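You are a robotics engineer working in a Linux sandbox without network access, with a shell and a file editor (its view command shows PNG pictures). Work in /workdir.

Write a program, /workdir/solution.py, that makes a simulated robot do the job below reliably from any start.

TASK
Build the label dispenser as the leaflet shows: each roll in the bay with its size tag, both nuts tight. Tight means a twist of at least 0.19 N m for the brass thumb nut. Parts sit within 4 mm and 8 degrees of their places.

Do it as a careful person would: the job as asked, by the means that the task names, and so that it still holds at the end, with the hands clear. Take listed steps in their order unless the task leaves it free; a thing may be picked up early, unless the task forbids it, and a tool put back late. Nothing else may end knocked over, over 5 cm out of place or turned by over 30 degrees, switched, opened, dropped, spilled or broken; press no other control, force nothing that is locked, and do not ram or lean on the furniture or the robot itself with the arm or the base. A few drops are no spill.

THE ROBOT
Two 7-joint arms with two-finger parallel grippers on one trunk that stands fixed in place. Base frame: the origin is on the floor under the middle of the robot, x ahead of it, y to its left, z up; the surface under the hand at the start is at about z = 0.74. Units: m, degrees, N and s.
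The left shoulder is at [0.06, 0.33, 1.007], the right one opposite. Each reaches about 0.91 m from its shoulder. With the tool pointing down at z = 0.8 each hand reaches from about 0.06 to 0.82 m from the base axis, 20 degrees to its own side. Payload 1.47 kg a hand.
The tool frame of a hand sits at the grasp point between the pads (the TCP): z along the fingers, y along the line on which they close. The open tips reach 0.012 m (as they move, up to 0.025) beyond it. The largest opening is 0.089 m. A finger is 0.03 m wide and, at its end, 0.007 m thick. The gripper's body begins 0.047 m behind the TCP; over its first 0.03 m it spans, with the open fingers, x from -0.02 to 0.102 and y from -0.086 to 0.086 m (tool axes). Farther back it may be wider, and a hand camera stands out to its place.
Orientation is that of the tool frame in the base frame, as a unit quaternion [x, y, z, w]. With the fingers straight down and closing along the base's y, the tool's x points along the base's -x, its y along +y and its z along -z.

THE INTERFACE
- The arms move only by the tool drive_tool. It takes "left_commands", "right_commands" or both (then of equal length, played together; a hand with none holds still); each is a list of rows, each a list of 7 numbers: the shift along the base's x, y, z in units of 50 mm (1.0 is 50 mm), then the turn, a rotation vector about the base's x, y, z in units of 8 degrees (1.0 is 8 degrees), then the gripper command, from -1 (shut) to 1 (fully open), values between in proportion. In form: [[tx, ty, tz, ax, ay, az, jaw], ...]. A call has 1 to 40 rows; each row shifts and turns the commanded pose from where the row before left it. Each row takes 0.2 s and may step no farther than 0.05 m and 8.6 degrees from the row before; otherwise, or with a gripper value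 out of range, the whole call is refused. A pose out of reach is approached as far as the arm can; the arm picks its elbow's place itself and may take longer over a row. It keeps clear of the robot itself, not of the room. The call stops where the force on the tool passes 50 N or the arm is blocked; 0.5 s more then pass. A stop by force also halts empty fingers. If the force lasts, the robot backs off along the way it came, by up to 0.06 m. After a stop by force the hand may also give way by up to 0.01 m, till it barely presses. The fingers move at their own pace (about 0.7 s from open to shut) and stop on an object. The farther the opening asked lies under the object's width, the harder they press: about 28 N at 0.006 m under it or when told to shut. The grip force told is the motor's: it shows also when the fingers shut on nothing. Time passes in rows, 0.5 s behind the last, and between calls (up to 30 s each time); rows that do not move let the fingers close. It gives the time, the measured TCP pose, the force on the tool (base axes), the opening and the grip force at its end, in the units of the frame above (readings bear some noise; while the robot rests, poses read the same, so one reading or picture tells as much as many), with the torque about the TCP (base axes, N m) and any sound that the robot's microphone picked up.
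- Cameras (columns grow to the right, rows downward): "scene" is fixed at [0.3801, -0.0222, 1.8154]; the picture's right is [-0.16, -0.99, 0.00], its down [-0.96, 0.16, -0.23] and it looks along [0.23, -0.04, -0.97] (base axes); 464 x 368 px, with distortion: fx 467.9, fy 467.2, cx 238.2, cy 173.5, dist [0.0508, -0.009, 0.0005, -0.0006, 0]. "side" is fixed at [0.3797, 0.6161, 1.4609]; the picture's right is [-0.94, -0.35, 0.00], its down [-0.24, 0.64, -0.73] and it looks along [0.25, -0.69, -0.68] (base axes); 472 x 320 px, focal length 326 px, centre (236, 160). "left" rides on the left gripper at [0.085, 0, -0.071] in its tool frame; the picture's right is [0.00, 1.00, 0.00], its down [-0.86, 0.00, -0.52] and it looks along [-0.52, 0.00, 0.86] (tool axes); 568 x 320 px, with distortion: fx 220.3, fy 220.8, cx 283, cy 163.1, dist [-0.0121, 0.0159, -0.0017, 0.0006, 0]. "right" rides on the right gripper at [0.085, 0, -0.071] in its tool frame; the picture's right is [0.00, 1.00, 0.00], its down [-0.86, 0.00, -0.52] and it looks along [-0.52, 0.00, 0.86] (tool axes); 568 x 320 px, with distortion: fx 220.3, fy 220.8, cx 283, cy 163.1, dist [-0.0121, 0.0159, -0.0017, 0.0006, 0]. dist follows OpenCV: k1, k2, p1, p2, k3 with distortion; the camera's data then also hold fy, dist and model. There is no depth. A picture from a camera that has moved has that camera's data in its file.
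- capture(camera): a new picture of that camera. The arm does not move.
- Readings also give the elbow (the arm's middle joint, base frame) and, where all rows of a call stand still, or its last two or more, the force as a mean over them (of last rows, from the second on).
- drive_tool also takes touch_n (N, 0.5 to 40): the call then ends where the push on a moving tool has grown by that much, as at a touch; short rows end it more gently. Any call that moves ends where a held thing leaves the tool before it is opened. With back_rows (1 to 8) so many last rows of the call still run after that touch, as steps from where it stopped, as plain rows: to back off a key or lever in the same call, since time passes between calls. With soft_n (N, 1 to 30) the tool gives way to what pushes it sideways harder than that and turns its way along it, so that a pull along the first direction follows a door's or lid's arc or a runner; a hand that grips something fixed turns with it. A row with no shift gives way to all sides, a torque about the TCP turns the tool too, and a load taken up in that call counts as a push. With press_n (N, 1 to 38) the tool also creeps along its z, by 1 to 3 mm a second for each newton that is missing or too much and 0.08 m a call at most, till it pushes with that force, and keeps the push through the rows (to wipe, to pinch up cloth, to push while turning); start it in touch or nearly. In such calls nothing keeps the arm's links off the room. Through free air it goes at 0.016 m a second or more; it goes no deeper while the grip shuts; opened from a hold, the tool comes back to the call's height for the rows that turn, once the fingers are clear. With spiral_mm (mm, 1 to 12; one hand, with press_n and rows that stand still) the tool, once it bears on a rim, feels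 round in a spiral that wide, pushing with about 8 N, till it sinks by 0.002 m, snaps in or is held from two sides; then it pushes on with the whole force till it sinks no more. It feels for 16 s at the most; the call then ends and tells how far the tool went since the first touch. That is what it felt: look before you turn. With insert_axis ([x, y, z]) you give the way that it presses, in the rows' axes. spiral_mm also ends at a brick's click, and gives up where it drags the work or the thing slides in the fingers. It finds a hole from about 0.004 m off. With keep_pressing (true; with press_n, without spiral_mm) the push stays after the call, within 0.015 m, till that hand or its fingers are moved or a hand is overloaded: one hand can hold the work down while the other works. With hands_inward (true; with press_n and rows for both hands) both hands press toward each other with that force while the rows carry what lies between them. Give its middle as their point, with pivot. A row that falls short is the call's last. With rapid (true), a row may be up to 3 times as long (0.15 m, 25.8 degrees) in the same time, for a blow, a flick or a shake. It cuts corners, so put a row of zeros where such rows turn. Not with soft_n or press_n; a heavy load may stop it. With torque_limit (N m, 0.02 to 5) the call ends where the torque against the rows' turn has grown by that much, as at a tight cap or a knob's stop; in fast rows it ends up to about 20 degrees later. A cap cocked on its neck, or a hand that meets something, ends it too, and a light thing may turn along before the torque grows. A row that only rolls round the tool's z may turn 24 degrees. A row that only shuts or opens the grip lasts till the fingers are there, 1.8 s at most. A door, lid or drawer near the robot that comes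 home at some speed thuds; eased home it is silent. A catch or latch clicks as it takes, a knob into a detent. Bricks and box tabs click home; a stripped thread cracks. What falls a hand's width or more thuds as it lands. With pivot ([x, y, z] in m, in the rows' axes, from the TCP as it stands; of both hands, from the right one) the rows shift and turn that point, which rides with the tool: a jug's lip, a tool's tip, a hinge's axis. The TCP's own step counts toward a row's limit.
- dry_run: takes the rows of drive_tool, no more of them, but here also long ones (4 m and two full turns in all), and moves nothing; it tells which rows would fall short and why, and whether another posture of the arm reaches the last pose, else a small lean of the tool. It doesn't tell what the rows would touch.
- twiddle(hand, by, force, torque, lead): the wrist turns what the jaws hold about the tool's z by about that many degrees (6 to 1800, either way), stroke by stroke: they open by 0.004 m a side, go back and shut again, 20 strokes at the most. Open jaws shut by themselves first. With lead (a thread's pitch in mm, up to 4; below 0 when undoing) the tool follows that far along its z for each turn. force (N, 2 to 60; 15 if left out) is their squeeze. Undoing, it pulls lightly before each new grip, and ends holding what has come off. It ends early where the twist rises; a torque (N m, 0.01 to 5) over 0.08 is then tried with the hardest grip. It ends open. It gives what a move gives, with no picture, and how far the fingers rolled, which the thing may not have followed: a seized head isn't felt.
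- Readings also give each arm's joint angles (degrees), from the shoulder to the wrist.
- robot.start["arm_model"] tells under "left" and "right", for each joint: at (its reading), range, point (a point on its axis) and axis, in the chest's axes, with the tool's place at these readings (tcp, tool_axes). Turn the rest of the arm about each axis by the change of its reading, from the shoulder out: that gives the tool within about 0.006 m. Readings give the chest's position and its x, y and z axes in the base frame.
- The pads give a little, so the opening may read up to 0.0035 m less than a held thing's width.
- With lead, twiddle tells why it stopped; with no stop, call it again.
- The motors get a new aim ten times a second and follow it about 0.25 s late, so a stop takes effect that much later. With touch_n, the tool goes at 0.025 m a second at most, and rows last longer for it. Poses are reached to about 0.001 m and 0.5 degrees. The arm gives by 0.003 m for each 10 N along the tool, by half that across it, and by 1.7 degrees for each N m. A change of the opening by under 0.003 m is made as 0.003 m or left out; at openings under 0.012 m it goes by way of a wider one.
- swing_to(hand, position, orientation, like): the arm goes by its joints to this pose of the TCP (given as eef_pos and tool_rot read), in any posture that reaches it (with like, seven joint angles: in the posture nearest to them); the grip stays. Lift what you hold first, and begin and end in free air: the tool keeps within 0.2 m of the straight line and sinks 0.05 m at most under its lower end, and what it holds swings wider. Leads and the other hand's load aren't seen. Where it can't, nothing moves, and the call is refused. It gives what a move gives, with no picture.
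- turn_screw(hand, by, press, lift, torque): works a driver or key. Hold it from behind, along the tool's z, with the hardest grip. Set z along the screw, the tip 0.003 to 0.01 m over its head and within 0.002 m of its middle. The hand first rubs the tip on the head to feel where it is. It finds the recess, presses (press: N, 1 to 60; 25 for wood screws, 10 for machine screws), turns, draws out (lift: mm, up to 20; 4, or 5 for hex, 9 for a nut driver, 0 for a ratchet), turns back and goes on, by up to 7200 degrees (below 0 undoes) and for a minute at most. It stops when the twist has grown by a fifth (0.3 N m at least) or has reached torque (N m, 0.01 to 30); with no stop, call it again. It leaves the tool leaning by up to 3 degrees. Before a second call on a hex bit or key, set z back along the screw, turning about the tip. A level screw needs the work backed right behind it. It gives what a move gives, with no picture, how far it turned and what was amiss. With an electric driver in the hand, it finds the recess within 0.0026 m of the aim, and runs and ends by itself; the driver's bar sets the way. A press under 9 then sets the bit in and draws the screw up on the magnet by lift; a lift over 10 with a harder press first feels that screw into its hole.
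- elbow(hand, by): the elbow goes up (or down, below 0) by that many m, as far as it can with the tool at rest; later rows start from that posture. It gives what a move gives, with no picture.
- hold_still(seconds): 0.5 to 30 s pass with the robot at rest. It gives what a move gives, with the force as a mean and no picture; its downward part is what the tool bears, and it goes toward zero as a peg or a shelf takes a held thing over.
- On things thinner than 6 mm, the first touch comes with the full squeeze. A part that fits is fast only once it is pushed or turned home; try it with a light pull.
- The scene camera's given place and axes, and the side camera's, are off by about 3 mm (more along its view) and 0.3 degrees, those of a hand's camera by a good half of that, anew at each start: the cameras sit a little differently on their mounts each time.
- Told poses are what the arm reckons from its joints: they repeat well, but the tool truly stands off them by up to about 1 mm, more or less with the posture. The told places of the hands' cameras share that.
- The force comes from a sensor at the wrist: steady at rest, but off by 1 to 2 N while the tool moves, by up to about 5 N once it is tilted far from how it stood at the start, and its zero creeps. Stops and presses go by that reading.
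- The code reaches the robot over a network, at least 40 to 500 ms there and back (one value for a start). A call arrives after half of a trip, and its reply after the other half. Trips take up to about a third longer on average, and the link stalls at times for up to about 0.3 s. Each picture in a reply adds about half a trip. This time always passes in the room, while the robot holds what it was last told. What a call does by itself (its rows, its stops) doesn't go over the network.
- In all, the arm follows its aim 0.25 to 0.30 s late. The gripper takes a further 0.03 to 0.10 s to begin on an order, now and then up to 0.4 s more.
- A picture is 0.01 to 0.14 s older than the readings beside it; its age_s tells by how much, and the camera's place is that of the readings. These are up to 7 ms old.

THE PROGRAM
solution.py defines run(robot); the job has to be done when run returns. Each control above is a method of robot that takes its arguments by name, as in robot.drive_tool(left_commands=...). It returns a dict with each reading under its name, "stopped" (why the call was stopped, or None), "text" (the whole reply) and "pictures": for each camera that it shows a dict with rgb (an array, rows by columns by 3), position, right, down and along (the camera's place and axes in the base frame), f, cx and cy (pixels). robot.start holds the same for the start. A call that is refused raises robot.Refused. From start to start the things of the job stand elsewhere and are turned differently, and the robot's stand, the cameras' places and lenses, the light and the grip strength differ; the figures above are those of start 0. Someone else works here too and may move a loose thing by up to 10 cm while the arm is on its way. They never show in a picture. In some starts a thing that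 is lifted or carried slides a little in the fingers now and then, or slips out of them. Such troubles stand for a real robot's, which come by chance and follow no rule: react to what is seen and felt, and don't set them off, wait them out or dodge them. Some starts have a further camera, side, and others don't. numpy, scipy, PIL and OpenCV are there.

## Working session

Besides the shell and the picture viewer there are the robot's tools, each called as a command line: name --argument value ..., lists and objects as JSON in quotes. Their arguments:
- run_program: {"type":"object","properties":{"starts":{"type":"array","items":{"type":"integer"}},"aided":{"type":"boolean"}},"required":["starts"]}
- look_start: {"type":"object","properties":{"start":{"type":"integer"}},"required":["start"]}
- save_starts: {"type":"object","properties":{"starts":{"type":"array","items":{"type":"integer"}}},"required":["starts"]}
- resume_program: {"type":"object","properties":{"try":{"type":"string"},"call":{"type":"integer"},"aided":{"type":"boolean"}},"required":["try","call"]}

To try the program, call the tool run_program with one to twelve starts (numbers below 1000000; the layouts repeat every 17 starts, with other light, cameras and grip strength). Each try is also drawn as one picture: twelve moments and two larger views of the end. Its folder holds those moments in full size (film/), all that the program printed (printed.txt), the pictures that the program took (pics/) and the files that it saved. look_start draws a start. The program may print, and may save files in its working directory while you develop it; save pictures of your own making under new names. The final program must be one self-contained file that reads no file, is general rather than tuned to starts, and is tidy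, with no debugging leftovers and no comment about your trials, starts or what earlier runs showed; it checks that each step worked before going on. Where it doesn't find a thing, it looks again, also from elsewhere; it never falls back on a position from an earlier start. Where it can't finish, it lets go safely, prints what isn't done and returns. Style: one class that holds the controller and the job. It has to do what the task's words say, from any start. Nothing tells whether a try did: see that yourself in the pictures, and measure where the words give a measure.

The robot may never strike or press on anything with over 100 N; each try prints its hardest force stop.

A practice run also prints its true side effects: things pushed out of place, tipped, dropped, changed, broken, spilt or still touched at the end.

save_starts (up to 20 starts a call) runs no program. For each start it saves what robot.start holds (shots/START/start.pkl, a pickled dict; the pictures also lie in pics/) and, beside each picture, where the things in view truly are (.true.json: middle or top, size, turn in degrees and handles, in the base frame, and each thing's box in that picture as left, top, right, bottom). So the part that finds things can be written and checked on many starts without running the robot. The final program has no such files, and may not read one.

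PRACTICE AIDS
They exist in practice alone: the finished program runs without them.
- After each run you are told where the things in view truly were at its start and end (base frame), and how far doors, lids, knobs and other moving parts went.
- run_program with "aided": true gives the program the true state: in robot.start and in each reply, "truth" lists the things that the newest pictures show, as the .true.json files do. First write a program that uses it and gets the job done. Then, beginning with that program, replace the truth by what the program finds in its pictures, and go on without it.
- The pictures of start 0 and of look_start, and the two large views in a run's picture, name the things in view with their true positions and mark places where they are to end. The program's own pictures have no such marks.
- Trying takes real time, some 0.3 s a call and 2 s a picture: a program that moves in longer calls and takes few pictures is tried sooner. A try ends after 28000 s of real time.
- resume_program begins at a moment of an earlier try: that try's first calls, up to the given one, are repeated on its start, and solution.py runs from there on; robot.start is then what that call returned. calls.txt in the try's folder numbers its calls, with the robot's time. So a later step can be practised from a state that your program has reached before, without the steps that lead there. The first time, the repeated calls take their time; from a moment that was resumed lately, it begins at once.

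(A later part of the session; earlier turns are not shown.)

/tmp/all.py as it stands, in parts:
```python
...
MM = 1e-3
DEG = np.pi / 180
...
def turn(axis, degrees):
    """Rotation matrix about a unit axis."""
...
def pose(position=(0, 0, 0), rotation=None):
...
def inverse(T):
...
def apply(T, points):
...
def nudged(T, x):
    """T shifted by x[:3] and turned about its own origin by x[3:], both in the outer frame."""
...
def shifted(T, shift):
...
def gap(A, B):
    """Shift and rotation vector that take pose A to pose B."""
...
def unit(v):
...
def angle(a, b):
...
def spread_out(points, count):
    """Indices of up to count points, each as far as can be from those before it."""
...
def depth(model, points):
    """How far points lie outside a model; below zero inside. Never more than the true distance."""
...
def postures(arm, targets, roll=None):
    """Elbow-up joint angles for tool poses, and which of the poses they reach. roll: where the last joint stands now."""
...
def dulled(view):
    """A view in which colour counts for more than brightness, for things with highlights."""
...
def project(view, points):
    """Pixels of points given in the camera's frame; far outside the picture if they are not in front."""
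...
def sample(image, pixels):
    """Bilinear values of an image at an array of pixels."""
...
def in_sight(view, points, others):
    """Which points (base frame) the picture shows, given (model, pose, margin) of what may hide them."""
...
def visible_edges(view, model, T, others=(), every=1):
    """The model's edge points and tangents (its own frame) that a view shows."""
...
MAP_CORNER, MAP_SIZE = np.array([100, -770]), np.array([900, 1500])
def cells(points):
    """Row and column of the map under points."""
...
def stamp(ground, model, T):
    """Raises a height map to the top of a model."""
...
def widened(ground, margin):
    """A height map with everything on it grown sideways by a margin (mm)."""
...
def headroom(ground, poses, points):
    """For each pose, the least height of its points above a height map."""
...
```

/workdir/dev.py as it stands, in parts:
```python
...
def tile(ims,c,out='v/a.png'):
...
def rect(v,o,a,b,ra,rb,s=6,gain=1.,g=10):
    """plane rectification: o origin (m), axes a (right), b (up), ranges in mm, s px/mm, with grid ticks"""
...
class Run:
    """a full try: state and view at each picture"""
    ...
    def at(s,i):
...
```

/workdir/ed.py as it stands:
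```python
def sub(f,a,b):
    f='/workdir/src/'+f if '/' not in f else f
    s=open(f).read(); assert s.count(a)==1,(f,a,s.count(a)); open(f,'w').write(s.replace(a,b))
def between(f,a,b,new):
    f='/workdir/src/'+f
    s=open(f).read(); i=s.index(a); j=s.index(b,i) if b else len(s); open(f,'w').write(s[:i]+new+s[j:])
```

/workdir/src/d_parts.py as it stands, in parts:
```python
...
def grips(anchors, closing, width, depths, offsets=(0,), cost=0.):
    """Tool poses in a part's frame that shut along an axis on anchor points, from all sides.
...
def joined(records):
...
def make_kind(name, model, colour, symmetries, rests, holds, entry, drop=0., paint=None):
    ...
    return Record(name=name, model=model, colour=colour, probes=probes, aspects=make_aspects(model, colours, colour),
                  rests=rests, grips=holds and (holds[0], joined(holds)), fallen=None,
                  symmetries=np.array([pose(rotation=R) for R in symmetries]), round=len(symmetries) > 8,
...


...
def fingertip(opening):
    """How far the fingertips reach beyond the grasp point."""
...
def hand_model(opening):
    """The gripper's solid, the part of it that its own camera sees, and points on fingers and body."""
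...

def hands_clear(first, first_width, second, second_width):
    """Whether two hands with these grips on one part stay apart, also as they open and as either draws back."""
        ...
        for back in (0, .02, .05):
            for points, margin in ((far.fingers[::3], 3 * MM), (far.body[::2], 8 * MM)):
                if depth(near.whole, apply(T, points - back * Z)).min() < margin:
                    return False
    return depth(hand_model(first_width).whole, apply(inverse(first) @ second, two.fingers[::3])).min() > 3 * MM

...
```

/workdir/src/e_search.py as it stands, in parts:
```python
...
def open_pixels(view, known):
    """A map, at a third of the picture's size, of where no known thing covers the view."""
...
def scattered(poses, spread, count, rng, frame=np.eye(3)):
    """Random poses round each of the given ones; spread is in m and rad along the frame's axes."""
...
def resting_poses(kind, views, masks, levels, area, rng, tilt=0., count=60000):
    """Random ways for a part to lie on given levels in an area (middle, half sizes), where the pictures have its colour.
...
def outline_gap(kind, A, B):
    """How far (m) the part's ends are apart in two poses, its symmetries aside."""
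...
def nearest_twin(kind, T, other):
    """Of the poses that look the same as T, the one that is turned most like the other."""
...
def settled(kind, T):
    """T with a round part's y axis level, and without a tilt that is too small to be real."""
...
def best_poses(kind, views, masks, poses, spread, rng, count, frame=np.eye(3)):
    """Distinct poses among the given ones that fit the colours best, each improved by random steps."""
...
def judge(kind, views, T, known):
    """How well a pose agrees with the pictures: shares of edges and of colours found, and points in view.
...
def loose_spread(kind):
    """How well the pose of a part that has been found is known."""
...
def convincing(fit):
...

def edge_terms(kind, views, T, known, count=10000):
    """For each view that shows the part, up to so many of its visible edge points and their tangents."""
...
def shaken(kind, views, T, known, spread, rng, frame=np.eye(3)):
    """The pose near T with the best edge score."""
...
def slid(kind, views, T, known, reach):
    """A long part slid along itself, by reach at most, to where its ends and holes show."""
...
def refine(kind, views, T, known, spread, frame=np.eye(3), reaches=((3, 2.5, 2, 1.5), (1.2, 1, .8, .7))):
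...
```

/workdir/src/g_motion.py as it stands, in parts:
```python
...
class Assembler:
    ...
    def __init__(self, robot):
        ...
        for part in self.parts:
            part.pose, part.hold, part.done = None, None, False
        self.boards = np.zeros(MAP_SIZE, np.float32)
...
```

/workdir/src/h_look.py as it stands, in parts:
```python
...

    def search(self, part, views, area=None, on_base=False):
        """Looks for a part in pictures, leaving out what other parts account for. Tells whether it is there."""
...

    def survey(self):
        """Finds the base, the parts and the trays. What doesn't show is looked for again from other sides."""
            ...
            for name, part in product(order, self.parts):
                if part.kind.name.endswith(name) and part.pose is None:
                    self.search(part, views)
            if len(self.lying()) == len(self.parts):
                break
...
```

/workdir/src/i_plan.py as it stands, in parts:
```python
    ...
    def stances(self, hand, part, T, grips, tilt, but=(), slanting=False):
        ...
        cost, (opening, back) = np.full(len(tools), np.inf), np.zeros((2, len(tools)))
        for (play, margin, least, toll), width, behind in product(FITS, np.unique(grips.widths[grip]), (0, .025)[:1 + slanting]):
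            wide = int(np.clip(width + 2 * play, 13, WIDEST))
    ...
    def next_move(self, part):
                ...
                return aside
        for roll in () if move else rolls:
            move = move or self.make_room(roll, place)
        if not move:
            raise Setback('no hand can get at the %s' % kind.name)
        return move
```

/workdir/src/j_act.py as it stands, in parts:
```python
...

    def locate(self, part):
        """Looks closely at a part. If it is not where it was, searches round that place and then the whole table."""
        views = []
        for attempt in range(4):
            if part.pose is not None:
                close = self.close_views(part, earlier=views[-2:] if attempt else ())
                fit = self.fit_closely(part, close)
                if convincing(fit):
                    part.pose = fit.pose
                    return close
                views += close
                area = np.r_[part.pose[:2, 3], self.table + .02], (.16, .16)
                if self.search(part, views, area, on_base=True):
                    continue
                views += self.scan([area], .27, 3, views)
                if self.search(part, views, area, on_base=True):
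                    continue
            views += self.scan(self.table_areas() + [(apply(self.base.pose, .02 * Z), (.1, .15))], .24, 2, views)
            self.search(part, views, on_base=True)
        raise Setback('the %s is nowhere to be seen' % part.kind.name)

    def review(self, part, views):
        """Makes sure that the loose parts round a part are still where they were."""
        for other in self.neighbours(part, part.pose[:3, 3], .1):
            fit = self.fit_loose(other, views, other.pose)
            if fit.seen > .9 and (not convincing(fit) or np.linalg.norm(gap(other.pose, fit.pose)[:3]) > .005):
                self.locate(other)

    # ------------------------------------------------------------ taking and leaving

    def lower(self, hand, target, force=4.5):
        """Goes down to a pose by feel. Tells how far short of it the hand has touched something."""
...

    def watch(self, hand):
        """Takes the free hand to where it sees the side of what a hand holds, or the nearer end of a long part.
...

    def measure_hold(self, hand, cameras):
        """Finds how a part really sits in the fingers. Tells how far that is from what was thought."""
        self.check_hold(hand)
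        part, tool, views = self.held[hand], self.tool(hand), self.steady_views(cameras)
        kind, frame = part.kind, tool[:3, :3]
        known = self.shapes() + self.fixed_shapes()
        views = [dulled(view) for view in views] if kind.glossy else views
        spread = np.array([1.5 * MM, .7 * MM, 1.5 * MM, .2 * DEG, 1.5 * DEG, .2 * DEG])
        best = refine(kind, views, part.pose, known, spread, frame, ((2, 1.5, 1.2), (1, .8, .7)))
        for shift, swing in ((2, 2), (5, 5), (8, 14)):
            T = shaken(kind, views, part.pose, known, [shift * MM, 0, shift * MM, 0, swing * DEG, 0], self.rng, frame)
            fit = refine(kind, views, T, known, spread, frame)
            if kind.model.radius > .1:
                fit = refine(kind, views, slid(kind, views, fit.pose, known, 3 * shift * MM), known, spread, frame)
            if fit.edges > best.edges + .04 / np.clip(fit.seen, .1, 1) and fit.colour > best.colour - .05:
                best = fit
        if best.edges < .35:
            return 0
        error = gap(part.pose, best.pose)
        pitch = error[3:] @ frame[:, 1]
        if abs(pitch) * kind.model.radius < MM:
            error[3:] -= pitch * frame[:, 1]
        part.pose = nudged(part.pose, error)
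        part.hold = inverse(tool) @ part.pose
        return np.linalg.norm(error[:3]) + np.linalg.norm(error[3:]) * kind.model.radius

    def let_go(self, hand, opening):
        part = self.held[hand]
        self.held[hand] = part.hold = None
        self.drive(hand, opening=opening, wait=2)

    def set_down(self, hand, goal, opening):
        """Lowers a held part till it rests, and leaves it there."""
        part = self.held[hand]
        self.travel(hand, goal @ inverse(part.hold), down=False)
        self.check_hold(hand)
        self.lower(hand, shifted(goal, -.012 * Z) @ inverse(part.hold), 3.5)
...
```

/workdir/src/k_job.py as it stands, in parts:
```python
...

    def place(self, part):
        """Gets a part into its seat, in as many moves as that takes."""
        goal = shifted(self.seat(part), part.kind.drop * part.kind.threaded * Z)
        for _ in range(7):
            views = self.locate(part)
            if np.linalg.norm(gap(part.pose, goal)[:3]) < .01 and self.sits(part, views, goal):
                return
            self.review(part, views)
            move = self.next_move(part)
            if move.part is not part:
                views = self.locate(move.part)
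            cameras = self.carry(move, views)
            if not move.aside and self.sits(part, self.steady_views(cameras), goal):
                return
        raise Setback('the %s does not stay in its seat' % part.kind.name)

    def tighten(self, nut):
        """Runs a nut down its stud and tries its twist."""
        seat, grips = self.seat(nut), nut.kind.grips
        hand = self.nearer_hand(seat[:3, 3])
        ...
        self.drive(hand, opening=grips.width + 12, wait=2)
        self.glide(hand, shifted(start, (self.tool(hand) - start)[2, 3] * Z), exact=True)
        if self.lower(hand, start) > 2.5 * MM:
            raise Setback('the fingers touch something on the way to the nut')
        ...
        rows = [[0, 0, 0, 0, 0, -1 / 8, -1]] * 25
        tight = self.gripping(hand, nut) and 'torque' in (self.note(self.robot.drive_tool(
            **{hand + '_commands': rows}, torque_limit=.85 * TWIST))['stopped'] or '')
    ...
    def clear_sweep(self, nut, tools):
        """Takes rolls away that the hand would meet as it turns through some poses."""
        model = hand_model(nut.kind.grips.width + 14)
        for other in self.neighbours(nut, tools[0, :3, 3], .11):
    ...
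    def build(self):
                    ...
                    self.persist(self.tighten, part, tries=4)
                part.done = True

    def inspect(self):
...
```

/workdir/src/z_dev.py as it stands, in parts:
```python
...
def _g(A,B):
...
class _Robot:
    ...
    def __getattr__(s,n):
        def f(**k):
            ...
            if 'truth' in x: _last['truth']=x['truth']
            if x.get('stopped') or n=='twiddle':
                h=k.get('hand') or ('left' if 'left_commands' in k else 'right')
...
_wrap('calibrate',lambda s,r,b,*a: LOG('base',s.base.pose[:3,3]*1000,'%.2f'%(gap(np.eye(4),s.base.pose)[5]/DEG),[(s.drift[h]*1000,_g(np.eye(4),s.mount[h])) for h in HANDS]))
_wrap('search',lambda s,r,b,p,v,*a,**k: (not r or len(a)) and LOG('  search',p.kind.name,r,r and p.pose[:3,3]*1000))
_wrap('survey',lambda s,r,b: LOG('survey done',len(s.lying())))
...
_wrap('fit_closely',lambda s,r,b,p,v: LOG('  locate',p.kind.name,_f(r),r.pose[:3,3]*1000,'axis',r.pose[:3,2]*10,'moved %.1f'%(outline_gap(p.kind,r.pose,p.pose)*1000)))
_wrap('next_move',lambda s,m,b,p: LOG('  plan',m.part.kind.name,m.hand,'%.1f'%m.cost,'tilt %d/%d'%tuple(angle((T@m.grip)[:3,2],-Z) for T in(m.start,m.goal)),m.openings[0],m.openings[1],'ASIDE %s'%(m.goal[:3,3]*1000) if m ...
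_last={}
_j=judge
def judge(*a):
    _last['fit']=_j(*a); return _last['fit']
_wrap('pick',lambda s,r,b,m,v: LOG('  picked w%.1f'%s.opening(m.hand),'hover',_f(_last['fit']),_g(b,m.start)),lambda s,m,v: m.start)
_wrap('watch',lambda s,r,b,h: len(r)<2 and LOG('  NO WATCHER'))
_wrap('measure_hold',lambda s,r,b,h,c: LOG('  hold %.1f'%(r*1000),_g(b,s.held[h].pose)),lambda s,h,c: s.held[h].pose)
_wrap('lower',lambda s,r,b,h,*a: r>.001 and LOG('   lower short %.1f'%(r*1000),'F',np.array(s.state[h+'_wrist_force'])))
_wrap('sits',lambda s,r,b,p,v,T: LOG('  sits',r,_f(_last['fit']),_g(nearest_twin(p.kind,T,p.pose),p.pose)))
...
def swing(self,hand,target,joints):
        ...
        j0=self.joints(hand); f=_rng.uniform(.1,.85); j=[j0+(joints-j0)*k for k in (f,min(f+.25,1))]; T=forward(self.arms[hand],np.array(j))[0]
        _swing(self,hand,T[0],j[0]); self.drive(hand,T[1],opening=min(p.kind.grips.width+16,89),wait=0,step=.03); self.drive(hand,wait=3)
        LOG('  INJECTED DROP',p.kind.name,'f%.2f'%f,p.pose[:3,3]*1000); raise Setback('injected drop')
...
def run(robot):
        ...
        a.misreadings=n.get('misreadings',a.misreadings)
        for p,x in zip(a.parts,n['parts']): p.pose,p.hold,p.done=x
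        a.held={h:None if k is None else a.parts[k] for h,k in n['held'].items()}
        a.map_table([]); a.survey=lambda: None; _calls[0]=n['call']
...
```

```bash
cd /workdir && python - <<'E'
from ed import *
sub('d_parts.py',"rests=rests, grips=holds and (holds[0], joined(holds)), fallen=None,","rests=rests, grips=holds and (holds[0], joined(holds)), width=holds and holds[0].widths[0], fallen=None,")
sub('g_motion.py',"part.pose, part.hold, part.done = None, None, False","part.pose, part.seen, part.hold, part.width, part.done = None, None, None, 0, False")
sub('e_search.py','''def edge_terms(''','''def beyond_doubt(fit):
    return convincing(fit) and fit.edges > .62


def letter_up(kind, views, T, known):
    """A tag's pose, turned in its plane so that the edge which its letter is nearest to is the top."""
    band = np.array(list(product(np.linspace(-7, 7, 12), (0,), np.linspace(7.5, 12, 5)))) * MM
    turns, ink = [T @ pose(rotation=turn(Y, a)) for a in range(0, 360, 90)], np.zeros((4, 2))
    for view, (k, turned) in product(views, enumerate(turns)):
        line = view.pose[:3, 3] - T[:3, 3]
        facing = unit(line) @ T[:3, 1]
        points = apply(turned, band + 1.5 * MM * np.sign(facing) * Y)
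        points = points[in_sight(view, points, known) & ((points[:, 2] > view.table + 18 * MM) | (abs(T[2, 1]) > .5))]
        if abs(facing) > .3 and len(points):
            pixels = project(view, apply(inverse(view.pose), points))
            slope = np.hypot(*(sample(image, pixels)[:, 0] for image in view.slope))
            ink[k] += facing ** 2 / (line @ line) * np.array([slope.sum(), len(slope)])
    ink = ink[:, 0] / (ink[:, 1] + .1 * ink[:, 1].max() + 1e-9)
    return turns[(ink - np.roll(ink, 2) + .005 * np.array([turned[2, 2] for turned in turns])).argmax()]


def edge_terms(''')
between('h_look.py','    def search(','    def survey','''    def search(self, part, views, area=None):
        """The best fit for a part, leaving out what other parts account for; None if it doesn't show.

        Within a given area (middle, half sizes) it may have fallen: it can lean, and lie on the base."""
        fallen = area is not None
        kind = part.kind = fallen and part.kind.fallen or part.kind
        masks = [open_pixels(view, self.shapes([part]) + self.fixed_shapes()[fallen:]) for view in views]
        levels = self.table + np.array([0, 8, 8, 16] + [0, 8, 8, 21, 28, 38, 50, 62] * fallen) * MM
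        tilt = fallen * min(35 * DEG, 25 * MM / kind.model.radius)
        guesses = resting_poses(kind, views, masks, levels, area or self.work_area(), self.rng, tilt)
        swing = min(25 * DEG, 8 * MM / kind.model.radius)
        spread = np.array([6 * MM, 6 * MM, 2 * MM, swing / 3, swing / 3, swing]) * ([1, 1, 2, 3, 3, 1] if fallen else 1)
        guesses = list(best_poses(kind, views, masks, guesses, spread, self.rng, 5))
        if fallen:
            guesses += [T for T in (part.seen, self.seat(part)) if T is not None and (np.abs(T[:2, 3] - area[0][:2]) < area[1]).all()]
        best = None
        for T in guesses:
            fit = self.fit_loose(part, views, self.fit(part, views, T, spread / 2.5, slide=.045).pose if fallen else T, .045)
            if convincing(fit) and (not best or fit.quality > best.quality):
                best = fit
            if best and best.edges > .64 and best.colour > .6 and not fallen:
                break
        return best

''')
sub('h_look.py',"""                if part.kind.name.endswith(name) and part.pose is None:
                    self.search(part, views)
""","""                fit = part.kind.name.endswith(name) and part.pose is None and self.search(part, views)
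                if fit:
                    part.pose = part.seen = fit.pose
""")
between('j_act.py','    def locate(','    def review','''    def locate(self, part):
        """Looks closely at a part. If it is not where it was last seen, searches round that place and then the whole table."""
        views, near = [], None
        for attempt in range(6):
            if part.pose is not None:
                aim, close = part.pose, self.close_views(part, earlier=views[-2:])
                near = near or (np.r_[aim[:2, 3], self.table + .02], (.17, .17))
                views, fit = views[-6:] + close, self.fit_closely(part, close)
                if not beyond_doubt(fit) or part.seen is None or outline_gap(part.kind, fit.pose, part.seen) > .008:
                    found = self.search(part, close, (aim[:3, 3], (.17, .17)))
                    fit = found if found and found.quality > fit.quality - .1 * (not convincing(fit)) else fit
                    if part.kind.lettered:
                        fit = self.fit_loose(part, close, letter_up(part.kind, views, fit.pose, self.shapes([part])))
                if convincing(fit):
                    part.pose = fit.pose
                    if np.linalg.norm(gap(aim, fit.pose)[:3]) > .03:
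                        continue
                    if beyond_doubt(fit) or attempt > 2:
                        part.seen = fit.pose
                        return close
            if near and attempt in (0, 1, 3):
                area, views = near, views[-6:] + self.scan([near], .27, 3, views)
            else:
                area = self.work_area()[0], (.3, .65)
                views = self.scan(self.table_areas() + [(apply(self.base.pose, .02 * Z), (.1, .15))], .24, 2, views)
            fit = self.search(part, views, area)
            part.pose = fit.pose if fit else None
        raise Setback('the %s is nowhere to be seen' % part.kind.name)

''')
between('j_act.py','    def lower(','    def watch','''    def feel(self, hand, target, force=4.5):
        """Goes straight to a pose by feel. Tells how far short of it the hand has touched something."""
        way = (target - self.tool(hand))[:3, 3]
        last = shifted(target, -.006 * unit(way))
        if np.linalg.norm(way) < .009 or not self.drive(hand, last, step=.0035, wait=0, touch_n=force):
            self.drive(hand, target, step=.0015, wait=0, touch_n=force)
        return (target - self.tool(hand))[:3, 3] @ unit(way)

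    def come_down(self, hand, target):
        """Goes exactly over a pose, then down to it by feel."""
        self.glide(hand, shifted(target, (self.tool(hand) - target)[2, 3] * Z), exact=True)
        return self.feel(hand, target)

    def rise(self, hand, height):
        """Draws a hand straight up, gently at first."""
        stopped = self.drive(hand, shifted(self.tool(hand), height * Z), step=.005, wait=0, touch_n=14)
        if stopped:
            raise Setback(stopped)

    def gripping(self, hand, width):
        return max(width - 5, 1.2) < self.opening(hand) < width + 2.5

    def check_hold(self, hand):
        part = self.held[hand]
        if not self.gripping(hand, part.width):
            raise Setback('the %s has slipped out of the fingers' % part.kind.name)

    def sight(self, part, take, views):
        """Corrects a stance by a last look from the hand that waits near the part. Gives the tool pose to go to."""
        kind, view = part.kind, self.look(take.hand)
        fit = self.fit(part, views + [view], part.pose, loose_spread(kind))
        known = self.shapes([part]) + self.fixed_shapes()
        last = judge(kind, [view], fit.pose, known)
        if last.seen > .15 and last.quality < .15 or outline_gap(kind, fit.pose, part.pose) > .012:
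            raise Setback('the %s has been moved' % kind.name)
        own = [dulled(view) if kind.glossy else view]
        across = (take.pose @ take.grip)[:3, 1]
        spread = [.4 * MM, .4 * MM, .4 * MM * abs(across[2]) + 1e-6] + [1e-6] * 3
        T = refine(kind, own, fit.pose, known, spread, reaches=((1.5, 1.2, 1, .8),)).pose
        T = shifted(fit.pose, across * np.clip(across @ (T - fit.pose)[:3, 3], -2 * MM, 2 * MM))
        take.pose = nearest_twin(kind, settled(kind, T), take.pose)
        return take.pose @ take.grip

    def clasp(self, part, take):
        """Shuts the fingers on a part, which from then on counts as held by them."""
        hand, hold = take.hand, inverse(take.grip)
        hold[[0, 2], 3] = (inverse(self.tool(hand)) @ take.pose)[[0, 2], 3]
        self.drive(hand, opening=0)
        if not self.gripping(hand, take.width):
            self.failed.append(self.tool(hand))
            self.drive(hand, opening=take.opening)
            raise Setback('the fingers miss the %s' % part.kind.name)
        self.held = {hand: part, OTHER[hand]: None}
        part.hold, part.width = hold, take.width

    def pick(self, part, take, views):
        """Takes a part. Where the fingertips must come close to what it lies on, they feel for that first."""
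        hand, back = take.hand, pose(-take.back * Z)
        self.travel(hand, take.pose @ take.grip @ back, down=False)
        self.drive(hand, opening=take.opening, wait=2)
        target = self.sight(part, take, views)
        short = self.come_down(hand, target @ back)
        if take.back and short < 2.5 * MM:
            short = self.feel(hand, target)
        if short < 2.5 * MM and headroom(self.ground(1, [part]), target[None], hand_model(take.width).fingers)[0] < 2 * MM:
            growth = max(fingertip(take.width) - fingertip(take.opening), 0) * MM
            if short < .5 * MM:
                self.feel(hand, target @ pose((growth + 2 * MM) * Z), 3)
            self.drive(hand, self.tool(hand) @ pose(-(growth + .3 * MM) * Z), step=.002)
            short = (target - self.tool(hand))[:3, 3] @ target[:3, 2]
        if short > 2.5 * MM:
            self.failed.append(target)
            raise Setback('the fingers touch something on the way to the %s' % part.kind.name)
        self.clasp(part, take)
        self.rise(hand, .03)
        self.check_hold(hand)

    def pass_over(self, move):
        """Gives a held part to the other hand, in the air."""
        part, giver, hand = move.part, move.take.hand, move.leave.hand
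        twin = inverse(move.meeting[0]) @ move.meeting[1]
        take = Record(**{**vars(move.leave), 'opening': max(move.leave.width + 12, 15)})

        def tool(back):
            return part.pose @ twin @ take.grip @ pose(-back * Z)

        self.travel(giver, move.meeting[0] @ move.take.grip)
        self.check_hold(giver)
        self.travel(hand, tool(STANDOFF))
        self.drive(hand, opening=take.opening, wait=2)
        try:
            for back in (.08, .04):
                self.glide(hand, tool(back))
                self.measure_hold(giver, HANDS)
                if not hands_clear(inverse(part.hold), part.width, twin @ take.grip, take.width, 0):
                    raise Setback('the %s has slid in the fingers' % part.kind.name)
            take.pose = part.pose @ twin
            target = self.sight(part, take, self.steady_views([giver]))
            self.glide(hand, target @ pose(-.03 * Z), exact=True)
            if self.feel(hand, target, 3) > 2.5 * MM:
                raise Setback('the fingers touch something on the way to the %s' % part.kind.name)
            self.clasp(part, take)
            self.drive(giver, opening=min(move.take.width + 12, WIDEST), wait=2)
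        finally:
            empty = giver if self.held[hand] else hand
            self.drive(empty, self.tool(empty) @ pose(-.12 * Z), step=.015)
        self.check_hold(hand)

    def drag(self, part):
        """Slides a part that no hand can get at into the open, with shut fingers pressed on it."""
        hand, tool, shift, spare = self.plan_drag(part)
        self.travel(hand, tool, down=False)
        self.drive(hand, opening=0)
        self.come_down(hand, shifted(tool, -.006 * Z))
        strokes = [(shift + spare, 16), (-spare, 6)] if spare.any() else [(shift, 16)]
        rows = [[0] * 6 + [-1]] * 4 + [[*(way / count / .05).tolist(), 0, 0, 0, -1] for way, count in strokes for _ in range(count)]
        self.note(self.robot.drive_tool(**{hand + '_commands': rows}, press_n=12 if spare.any() else 5, soft_n=10))
        self.rise(hand, .04)
        part.pose = shifted(part.pose, shift)
        self.map_table(self.locate(part))

''')
sub('d_parts.py',"def hands_clear(first, first_width, second, second_width):","def hands_clear(first, first_width, second, second_width, spare=2.5 * MM):")
sub('d_parts.py',"((far.fingers[::3], 3 * MM), (far.body[::2], 8 * MM))","((far.fingers[::3], spare), (far.body[::2], spare + 5 * MM))")
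sub('d_parts.py',"two.fingers[::3])).min() > 3 * MM","two.fingers[::3])).min() > spare")
between('j_act.py','    def measure_hold(','    def let_go','''    def measure_hold(self, hand, cameras):
        """Finds how a part really sits in the fingers. Tells how far that is from what was thought."""
        self.check_hold(hand)
        part, tool, views = self.held[hand], self.tool(hand), self.steady_views(cameras)
        kind, frame = part.kind, tool[:3, :3]
        known = self.shapes() + self.fixed_shapes()
        views = [dulled(view) for view in views] if kind.glossy else views
        rock = .2 if part.width == kind.width else 2  # a part that is held by its edges can sit askew
        spread = np.array([1.5 * MM, .7 * MM, 1.5 * MM, rock * DEG, 1.5 * DEG, .2 * DEG])

        def better(best, T, shift, swing):
            T = shaken(kind, views, T, known, [shift * MM, 0, shift * MM, 0, swing * DEG, 0], self.rng, frame)
            fit = refine(kind, views, T, known, spread, frame)
            if kind.model.radius > .1:
                fit = refine(kind, views, slid(kind, views, fit.pose, known, 3 * shift * MM), known, spread, frame)
            return fit if fit.edges > best.edges + .04 / np.clip(fit.seen, .1, 1) and fit.colour > best.colour - .05 else best

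        best = refine(kind, views, part.pose, known, spread * (1 if len(views) > 1 else .2), frame, ((2, 1.5, 1.2), (1, .8, .7)))
        for shift, swing in ((2, 2), (5, 5), (8, 14)):
            best = better(best, part.pose, shift, swing)
        if best.edges < .65 or best.colour < .5:
            wide = np.array([.02, 0, .02, 0, min(40 * DEG, .03 / kind.model.radius), 0])
            guesses = scattered(part.pose[None], wide, 4000, self.rng, frame)
            for T in best_poses(kind, views, [open_pixels(view, []) for view in views], guesses, wide / 5, self.rng, 3, frame):
                best = better(best, T, 3, 3)
        if best.edges < .35:
            return 0
        error = gap(part.pose, best.pose)
        pitch = error[3:] @ frame[:, 1]
        if abs(pitch) * kind.model.radius < MM:
            error[3:] -= pitch * frame[:, 1]
        part.pose = nudged(part.pose, error)
        part.hold = inverse(tool) @ part.pose
        return np.linalg.norm(error[:3]) + np.linalg.norm(error[3:]) * kind.model.radius

''')
between('j_act.py','    def set_down(',None,'''    def set_down(self, hand, stance):
        """Lowers a held part till it rests, and leaves it there."""
        part = self.held[hand]
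        self.travel(hand, stance.pose @ inverse(part.hold), down=False)
        self.check_hold(hand)
        self.feel(hand, shifted(stance.pose, -.012 * Z) @ inverse(part.hold), 3.5)
        self.let_go(hand, stance.opening)
        self.rise(hand, .03)

    def insert(self, hand, stance):
        """Lowers a held part into its seat and leaves it there. Tells which cameras see it."""
        part, goal = self.held[hand], stance.pose

        def tool(height):
            return shifted(goal, height * Z) @ inverse(part.hold)

        hover = part.kind.entry + .005
        self.travel(hand, tool(hover), down=False)
        self.check_hold(hand)
        if self.feel(hand, tool(hover + .004)) > 2 * MM:
            self.rise(hand, .02)
        cameras = self.watch(hand)
        for attempt, (along, across) in enumerate(((0, 0), (0, 0), (.6, .4), (-.6, -.4), (-.6, 1), (.6, -1), (0, 0))):
            for _ in range(3):
                change = self.measure_hold(hand, cameras)
                model = self.hand(hand)
                if headroom(self.ground(0), tool(0)[None], np.vstack([model.fingers, model.body]))[0] < -2.5 * MM:
                    raise Setback('the %s has slid too far in the fingers' % part.kind.name)
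                self.glide(hand, tool(max(hover, part.pose[2, 3] - goal[2, 3])), exact=True, step=.01)
                if change < 2 * MM:
                    break
            closing = unit(tool(0)[:3, 1] * [1, 1, 0])
            aside = (along * np.cross(closing, Z) + across * closing) * MM
            self.glide(hand, shifted(tool(hover), aside), exact=True, step=.01)
            if self.feel(hand, shifted(tool(-1.5 * MM), aside), 8 + attempt) < np.clip(part.kind.entry / 2, 4 * MM, (4 + 3 * attempt) * MM):
                self.let_go(hand, stance.opening)
                self.rise(hand, .04)
                return cameras
            self.check_hold(hand)
            self.rise(hand, goal[2, 3] + hover + .006 - part.pose[2, 3])
        raise Setback('the %s does not go into its seat' % part.kind.name)

    def carry(self, move, views):
        """Makes a planned move. A part that won't go where it should is put back where it came from."""
        try:
            self.pick(move.part, move.take, views)
            if move.meeting:
                self.pass_over(move)
            return (self.set_down if move.aside else self.insert)(move.leave.hand, move.leave)
        except Setback:
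            if self.held[move.take.hand] and self.gripping(move.take.hand, move.part.width):
                self.set_down(move.take.hand, move.take)
            raise

    def recover(self):
        """Opens the hands after a setback, low down if one still holds something, and draws them clear."""
        for hand, part in self.held.items():
            if part:
                if self.gripping(hand, part.width):
                    self.feel(hand, shifted(self.tool(hand), -.3 * Z))
                self.let_go(hand, min(max(part.width + 12, 20), WIDEST))
                part.pose = shifted(part.pose, (self.table + .025 - part.pose[2, 3]) * Z)
            if not self.in_free_air(hand, self.tool(hand)[None])[0]:
                self.drive(hand, shifted(self.tool(hand), .05 * Z), step=.01)
''')
sub('i_plan.py','''        for roll in () if move else rolls:
            move = move or self.make_room(roll, place)
        if not move:
            raise Setback('no hand can get at the %s' % kind.name)
        return move
''','''        for roll in () if move else rolls:
            move = move or self.make_room(roll, place)
        return move

    def plan_drag(self, part):
        """A stroke that takes a part to where there is more room round it: the hand, its pose on the part and the shift.

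        Last comes how much further it goes, and back again, to push a tray away from it."""
        model, T = part.kind.model, part.pose
        points, top = apply(T, model.points[::2]), apply(T, model.skin[model.normals @ T[2, :3] > .6])
        top = top[np.linalg.norm(top - T[:3, 3], axis=1).argsort()]
        spots = top[[0, *spread_out(top[:len(top) * 2 // 3 + 1], 6)]] if len(top) else top
        others = [shape for shape in self.shapes([part]) + self.fixed_shapes()
                  if np.linalg.norm(shape[1][:3, 3] - T[:3, 3]) < shape[0].radius + model.radius + .08]
        boards = self.boards + self.table

        def room(shift):
            return np.min([depth(other, apply(inverse(P), points + shift + 1.5 * MM * Z)) for other, P, _ in others], 0)

        def crowding(shift):
            return np.mean((self.ground(12, [part])[cells(points + shift)] > points[:, 2].min() + 2 * MM) +
                           2. * (fixed[cells(points + shift)] > points[:, 2].min() + 2 * MM))

        fixed = np.zeros(MAP_SIZE, np.float32)
        for other, P, _ in others:
            stamp(fixed, other, P)
        fixed, tight, fingers = widened(fixed, 14), widened(fixed, 2), hand_model(0)
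        strokes = []
        for length, a in product((.015, .03, .06), range(0, 360, 30)):
            shift = self.base.pose[:3, :3] @ turn(Z, a) @ X * length
            pushes = (boards[cells(points + shift)] > points[:, 2] + 3 * MM).mean() > .1
            spare = pushes * .016 * unit(shift)
            path = np.linspace(0, 1, 6)[1:, None] * (shift + spare)
            if (length < .02 or not pushes) and min(room(step).min() for step in path) > min(room(0).min(), 0) - MM:
                strokes.append((crowding(shift) + 3 * length + .2 * self.rng.random(), shift, spare, path))
        for _, shift, spare, path in sorted(strokes, key=lambda stroke: stroke[0]):
            for spot in spots:
                tools = np.array([pose(spot + fingertip(0) * MM * Z, downward(yaw + gap(np.eye(4), self.base.pose)[5] / DEG))
                                  for yaw in range(0, 360, 30)])
                for step in (0 * shift, *path):
                    moved = np.array([shifted(tool, step) for tool in tools]).reshape(-1, 4, 4)
                    tools = tools[headroom(tight, moved, np.vstack([fingers.fingers, fingers.body])) > 0]
                tools = tools[headroom(boards, tools, fingers.fingers) > -MM] if spot[2] > self.table + .009 else tools
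                hand = self.nearer_hand(spot)
                if len(tools):
                    joints, reached = postures(self.arms[hand], tools)
                    along = np.abs(tools[:, :3, 0] @ T[:3, :3] @ part.kind.length)
                    if reached.any():
                        return hand, tools[(np.abs(joints[:, 6]) / 900 - along + 9 * ~reached).argmin()], shift, spare
        raise Setback('no hand can get at the %s' % part.kind.name)
''')
between('k_job.py','    def place(','    def tighten','''    def place(self, part):
        """Gets a part into its seat, in as many moves as that takes."""
        goal = shifted(self.seat(part), part.kind.drop * part.kind.threaded * Z)
        for _ in range(7):
            views = self.locate(part)
            if np.linalg.norm(gap(part.pose, goal)[:3]) < .01 and self.sits(part, views, goal):
                return
            self.review(part, views)
            move = self.next_move(part)
            if not move or move.cost > 9 and self.rng.random() < .5:
                self.drag(part)
                continue
            cameras = self.carry(move, views if move.part is part else self.locate(move.part))
            if not move.aside and self.sits(part, self.steady_views(cameras), goal):
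                return
        raise Setback('the %s does not stay in its seat' % part.kind.name)

''')
sub('k_job.py',"seat, grips = self.seat(nut), nut.kind.grips","seat, width = self.seat(nut), nut.kind.width")
s=open('src/k_job.py').read().replace('nut.kind.grips.width','nut.kind.width').replace('grips.width','width').replace('self.gripping(hand, nut)','self.gripping(hand, width)')
s=s.replace("""        self.glide(hand, shifted(start, (self.tool(hand) - start)[2, 3] * Z), exact=True)
        if self.lower(hand, start) > 2.5 * MM:""","""        if self.come_down(hand, start) > 2.5 * MM:""")
s=s.replace("""                part.done = True
""","""                part.pose[2, 3], part.done = self.seat(part)[2, 3], True
""")
open('src/k_job.py','w').write(s)
s=open('src/z_dev.py').read()
s=s.replace("_wrap('search',lambda s,r,b,p,v,*a,**k: (not r or len(a)) and LOG('  search',p.kind.name,r,r and p.pose[:3,3]*1000))","_wrap('search',lambda s,r,b,p,v,*a,**k: (not r or len(a)) and LOG('  search',p.kind.name,len(v),r and _f(r),r and r.pose[:3,3]*1000,r and r.pose[2,:3]*10))")
i=s.index("_wrap('next_move'"); j=s.index('\n',i)
s=s[:i]+'''def _show(m):
    if not m: return 'NONE'
    t,l=m.take,m.leave
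    s='%s %s %.1f w%d o%d back%d tilt %d/%d at %s'%(m.part.kind.name,t.hand,m.cost,t.width,t.opening,t.back*1000,angle((t.pose@t.grip)[:3,2],-Z),angle((l.pose@l.grip)[:3,2],-Z),((t.grip[:3,3]+t.grip[:3,2]*fingertip(t.width)*MM)*1000).round())
    if m.meeting: s+=' PASS w%d at %s %s'%(l.width,((l.grip[:3,3]+l.grip[:3,2]*fingertip(l.width)*MM)*1000).round(),(m.meeting[0][:3,3]*1000).round())
    if m.aside: s+=' ASIDE %s'%(l.pose[:3,3]*1000).round()
    return s
_wrap('next_move',lambda s,m,b,p: LOG('  plan',_show(m)))
_wrap('plan_drag',lambda s,r,b,p: LOG('  drag',r[0],r[1][:3,3]*1000,r[2]*1000,r[3]*1000))
_wrap('pass_over',lambda s,r,b,m: LOG('  passed'))'''+s[j:]
i=s.index("_wrap('pick'"); j=s.index('\n',i)
s=s[:i]+"""_wrap('sight',lambda s,r,b,p,t,v: LOG('  sight',_f(_last['fit']),_g(b,t.pose)),lambda s,p,t,v: t.pose)
_wrap('clasp',lambda s,r,b,p,t: LOG('  clasped w%.1f'%s.opening(t.hand),'off %.1f'%((inverse(t.pose@t.grip)@s.tool(t.hand))[2,3]*1000)))"""+s[j:]
s=s.replace("_wrap('lower',lambda s,r,b,h,*a: r>.001 and LOG('   lower short","_wrap('feel',lambda s,r,b,h,*a: r>.001 and LOG('   short")
s=s.replace("p.kind.grips.width+16","p.width+16")
s=s.replace("""_wrap('measure_hold',lambda s,r,b,h,c: LOG('  hold %.1f'%(r*1000),""","""_wrap('measure_hold',lambda s,r,b,h,c: LOG('  hold %.1f'%(r*1000),_f(max(_fits[-8:],key=lambda f:-np.linalg.norm(gap(f.pose,s.held[h].pose)*[1,1,1,.02,.02,.02]))),""")
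s=s.replace("    _last['fit']=_j(*a); return _last['fit']","    _last['fit']=_j(*a); _fits[:]=_fits[-20:]+[_last['fit']]; return _last['fit']").replace("_last={}","_last={}; _fits=[]").replace('_fits[-8:]','_fits[-14:]')
s=s.replace("for p,x in zip(a.parts,n['parts']): p.pose,p.hold,p.done=x\n        a.held","for p,x in zip(a.parts,n['parts']): p.pose,p.hold,p.done=x; p.seen=p.pose; p.width=p.kind.width\n        a.held")
s=s.replace("""            if x.get('stopped') or n=='twiddle':""","""            if x.get('stopped') and 'changed by as' not in x['stopped'] or n=='twiddle':""")
open('src/z_dev.py','w').write(s)
s=open('dev.py').read().replace("for p,x in zip(a.parts,n['parts']): p.pose,p.hold,p.done=x","for p,x in zip(a.parts,n['parts']): p.pose,p.hold,p.done=x; p.seen=p.pose; p.width=p.kind.width")
open('dev.py','w').write(s)
E
grep -n "lower(\|grips\.width\|move\.start\|move\.goal\|move\.hand" src/*.py; ./build.sh
cat > t52.py <<'E'
from dev import *
ims=[]
for n in ['122','123','125','127','131','134']:
    R=Run('020_start'+n)
    for c in pickle.load(open('dd/cases%s.pkl'%n,'rb')):
        if c['k'] not in c['found']: continue
        p=R.a.parts[c['k']]
        if p.kind.lettered:
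            V=[R.view(q) for q in range(c['i'],c['j'])]; a=R.a
            T=letter_up(p.kind,V,c['fit']['pose']@pose(rotation=turn(Y,90)),a.shapes([p]))
            v=max(V,key=lambda v:len(visible_edges(v,p.kind.model,T,a.shapes([p]))[0])*abs(unit(v.pose[:3,3]-T[:3,3])@T[:3,1])/np.linalg.norm(v.pose[:3,3]-T[:3,3]))
            s=np.sign((v.pose[:3,3]-T[:3,3])@T[:3,1])
            ims.append(rect(v,T[:3,3],-s*T[:3,0],T[:3,2],(-20,20),(-20,20),4,g=100))
        if (n,c['k']) in [('122',7),('123',6),('123',8),('125',5),('125',8),('125',10),('131',7),('134',8),('127',11),('125',11)]:
            a=R.at(c['i']); a.wood,a.bare=R.final['wood'],R.final['bare']; a.map_table([]); p.pose=c['fit']['pose']; t=time.time()
            try:
                h,T,s,sp=a.plan_drag(p); print(n,p.kind.name,h,apply(inverse(a.base.pose),T[:3,3])*1000,T[:3,0],s*1000,sp*1000,'%.1fs'%(time.time()-t))
            except Setback as e: print(n,p.kind.name,e)
tile(ims,8)
E
export OMP_NUM_THREADS=1 OPENBLAS_NUM_THREADS=1; python t52.py
```

```text
src/i_plan.py:25:        for (play, margin, least, toll), width, behind in product(FITS, np.unique(grips.widths[grip]), (0, .025)[:1 + slanting]):
src/i_plan.py:27:            left = np.flatnonzero(np.isinf(cost) & (grips.widths[grip] == width))
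src/i_plan.py:49:        return [Record(hand=hand, number=grip[k], grip=grips.poses[grip[k]], width=grips.widths[grip[k]], cost=cost[k],
2235 solution.py
122 silver strip right [-111.52    6.99   29.43] [-0.  1.  0.] [-0.01 15.    0.  ] [-0.01 16.    0.  ] 0.2s
123 divider no hand can get at the divider
123 red strip left [-112.39    4.84   29.41] [ 0. -1.  0.] [-15.  -0.  -0.] [-16.  -0.  -0.] 0.1s
125 divider right [  43.98 -182.66   36.99] [0. 1. 0.] [-52.01 -29.92   0.  ] [-0. -0.  0.] 0.2s
125 XL tag left [-33.1   46.31  35.22] [ 0.5  -0.87  0.  ] [-13.    -7.48   0.  ] [-0. -0.  0.] 0.1s
125 nut no hand can get at the nut
125 red strip left [-106.58    4.07   28.5 ] [-0. -1.  0.] [-15.     0.02   0.  ] [-16.     0.03   0.  ] 0.1s
127 XL tag left [-107.41  231.27   34.45] [1. 0. 0.] [-60.    -0.03   0.  ] [-0. -0.  0.] 0.1s
131 silver strip right [-108.63   -6.64   35.22] [-0.  1.  0.] [  7.52 -12.98  -0.  ] [ 0. -0. -0.] 0.2s
134 red strip right [-107.01    0.11   31.19] [0. 1. 0.] [-15.     0.01  -0.  ] [-16.     0.01  -0.  ] 0.1s
```

View /workdir/v/a.png

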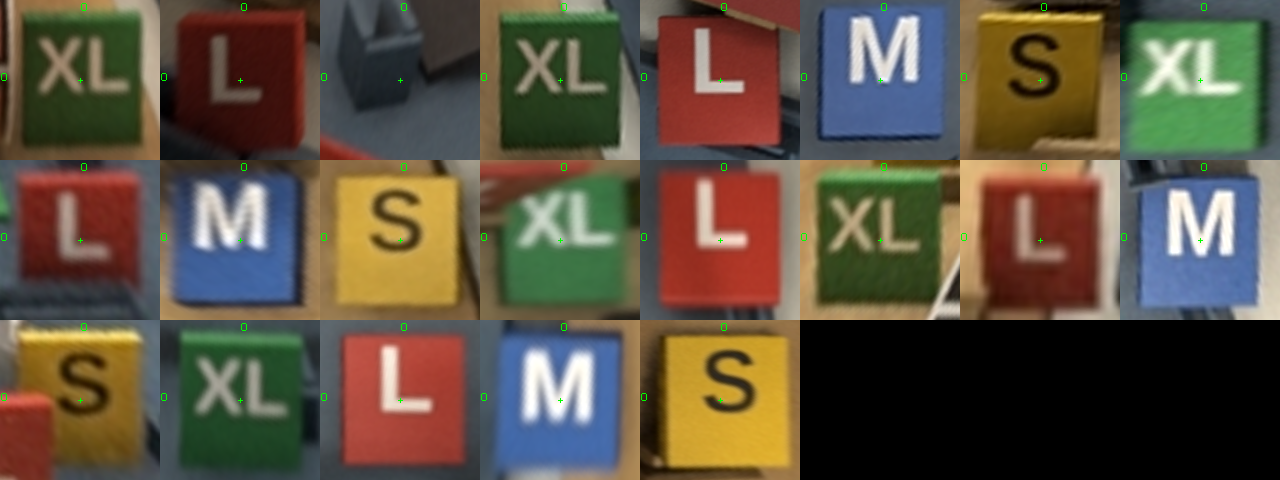

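```bash
cd /workdir && export OMP_NUM_THREADS=1 OPENBLAS_NUM_THREADS=1 && python - <<'E'
from ed import *
sub('i_plan.py',"strokes.append((crowding(shift) + 3 * length + .2 * self.rng.random(), shift, spare, path))","strokes.append((crowding(shift) + 3 * length + .2 * self.rng.random(), shift, spare, () if pushes else path))")
E
cat > t53.py <<'E'
from dev import *
for n,k in (('123',6),('125',5),('122',7),('131',7)):
    R=Run('020_start'+n)
    c=[c for c in pickle.load(open('dd/cases%s.pkl'%n,'rb')) if c['k']==k][0]
    a=R.at(c['i']); a.wood,a.bare=R.final['wood'],R.final['bare']; a.map_table([]); p=a.parts[k]; p.pose=c['fit']['pose']
    for h in HANDS:
        S=a.stances(h,p,p.pose,p.kind.grips[1],66,slanting=True)
        print(n,k,h,len(S),[(int(s.width),round(s.cost,1),int(angle((s.pose@s.grip)[:3,2],-Z))) for s in S[:6]])
    try:
        h,T,s,sp=a.plan_drag(p); print(n,p.kind.name,h,apply(inverse(a.base.pose),T[:3,3])*1000,T[:3,0],s*1000,sp*1000)
    except Setback as e: print(n,p.kind.name,e)
E
python t53.py
```

```text
123 6 left 0 []
123 6 right 4 [(19, np.float64(2.4), 3), (19, np.float64(2.4), 3), (19, np.float64(2.4), 3), (19, np.float64(2.4), 3)]
123 divider no hand can get at the divider
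125 5 left 0 []
125 5 right 0 []
125 divider right [  43.98 -182.66   36.99] [0. 1. 0.] [-52.01 -29.92   0.  ] [-0. -0.  0.]
122 7 left 0 []
122 7 right 0 []
122 silver strip right [-111.52    6.99   29.43] [-0.  1.  0.] [-12.99   7.49   0.  ] [-13.86   7.99   0.  ]
131 7 left 0 []
131 7 right 0 []
131 silver strip right [-108.63   -6.64   35.22] [-0.  1.  0.] [-13.     7.48   0.  ] [-13.87   7.98   0.  ]
```

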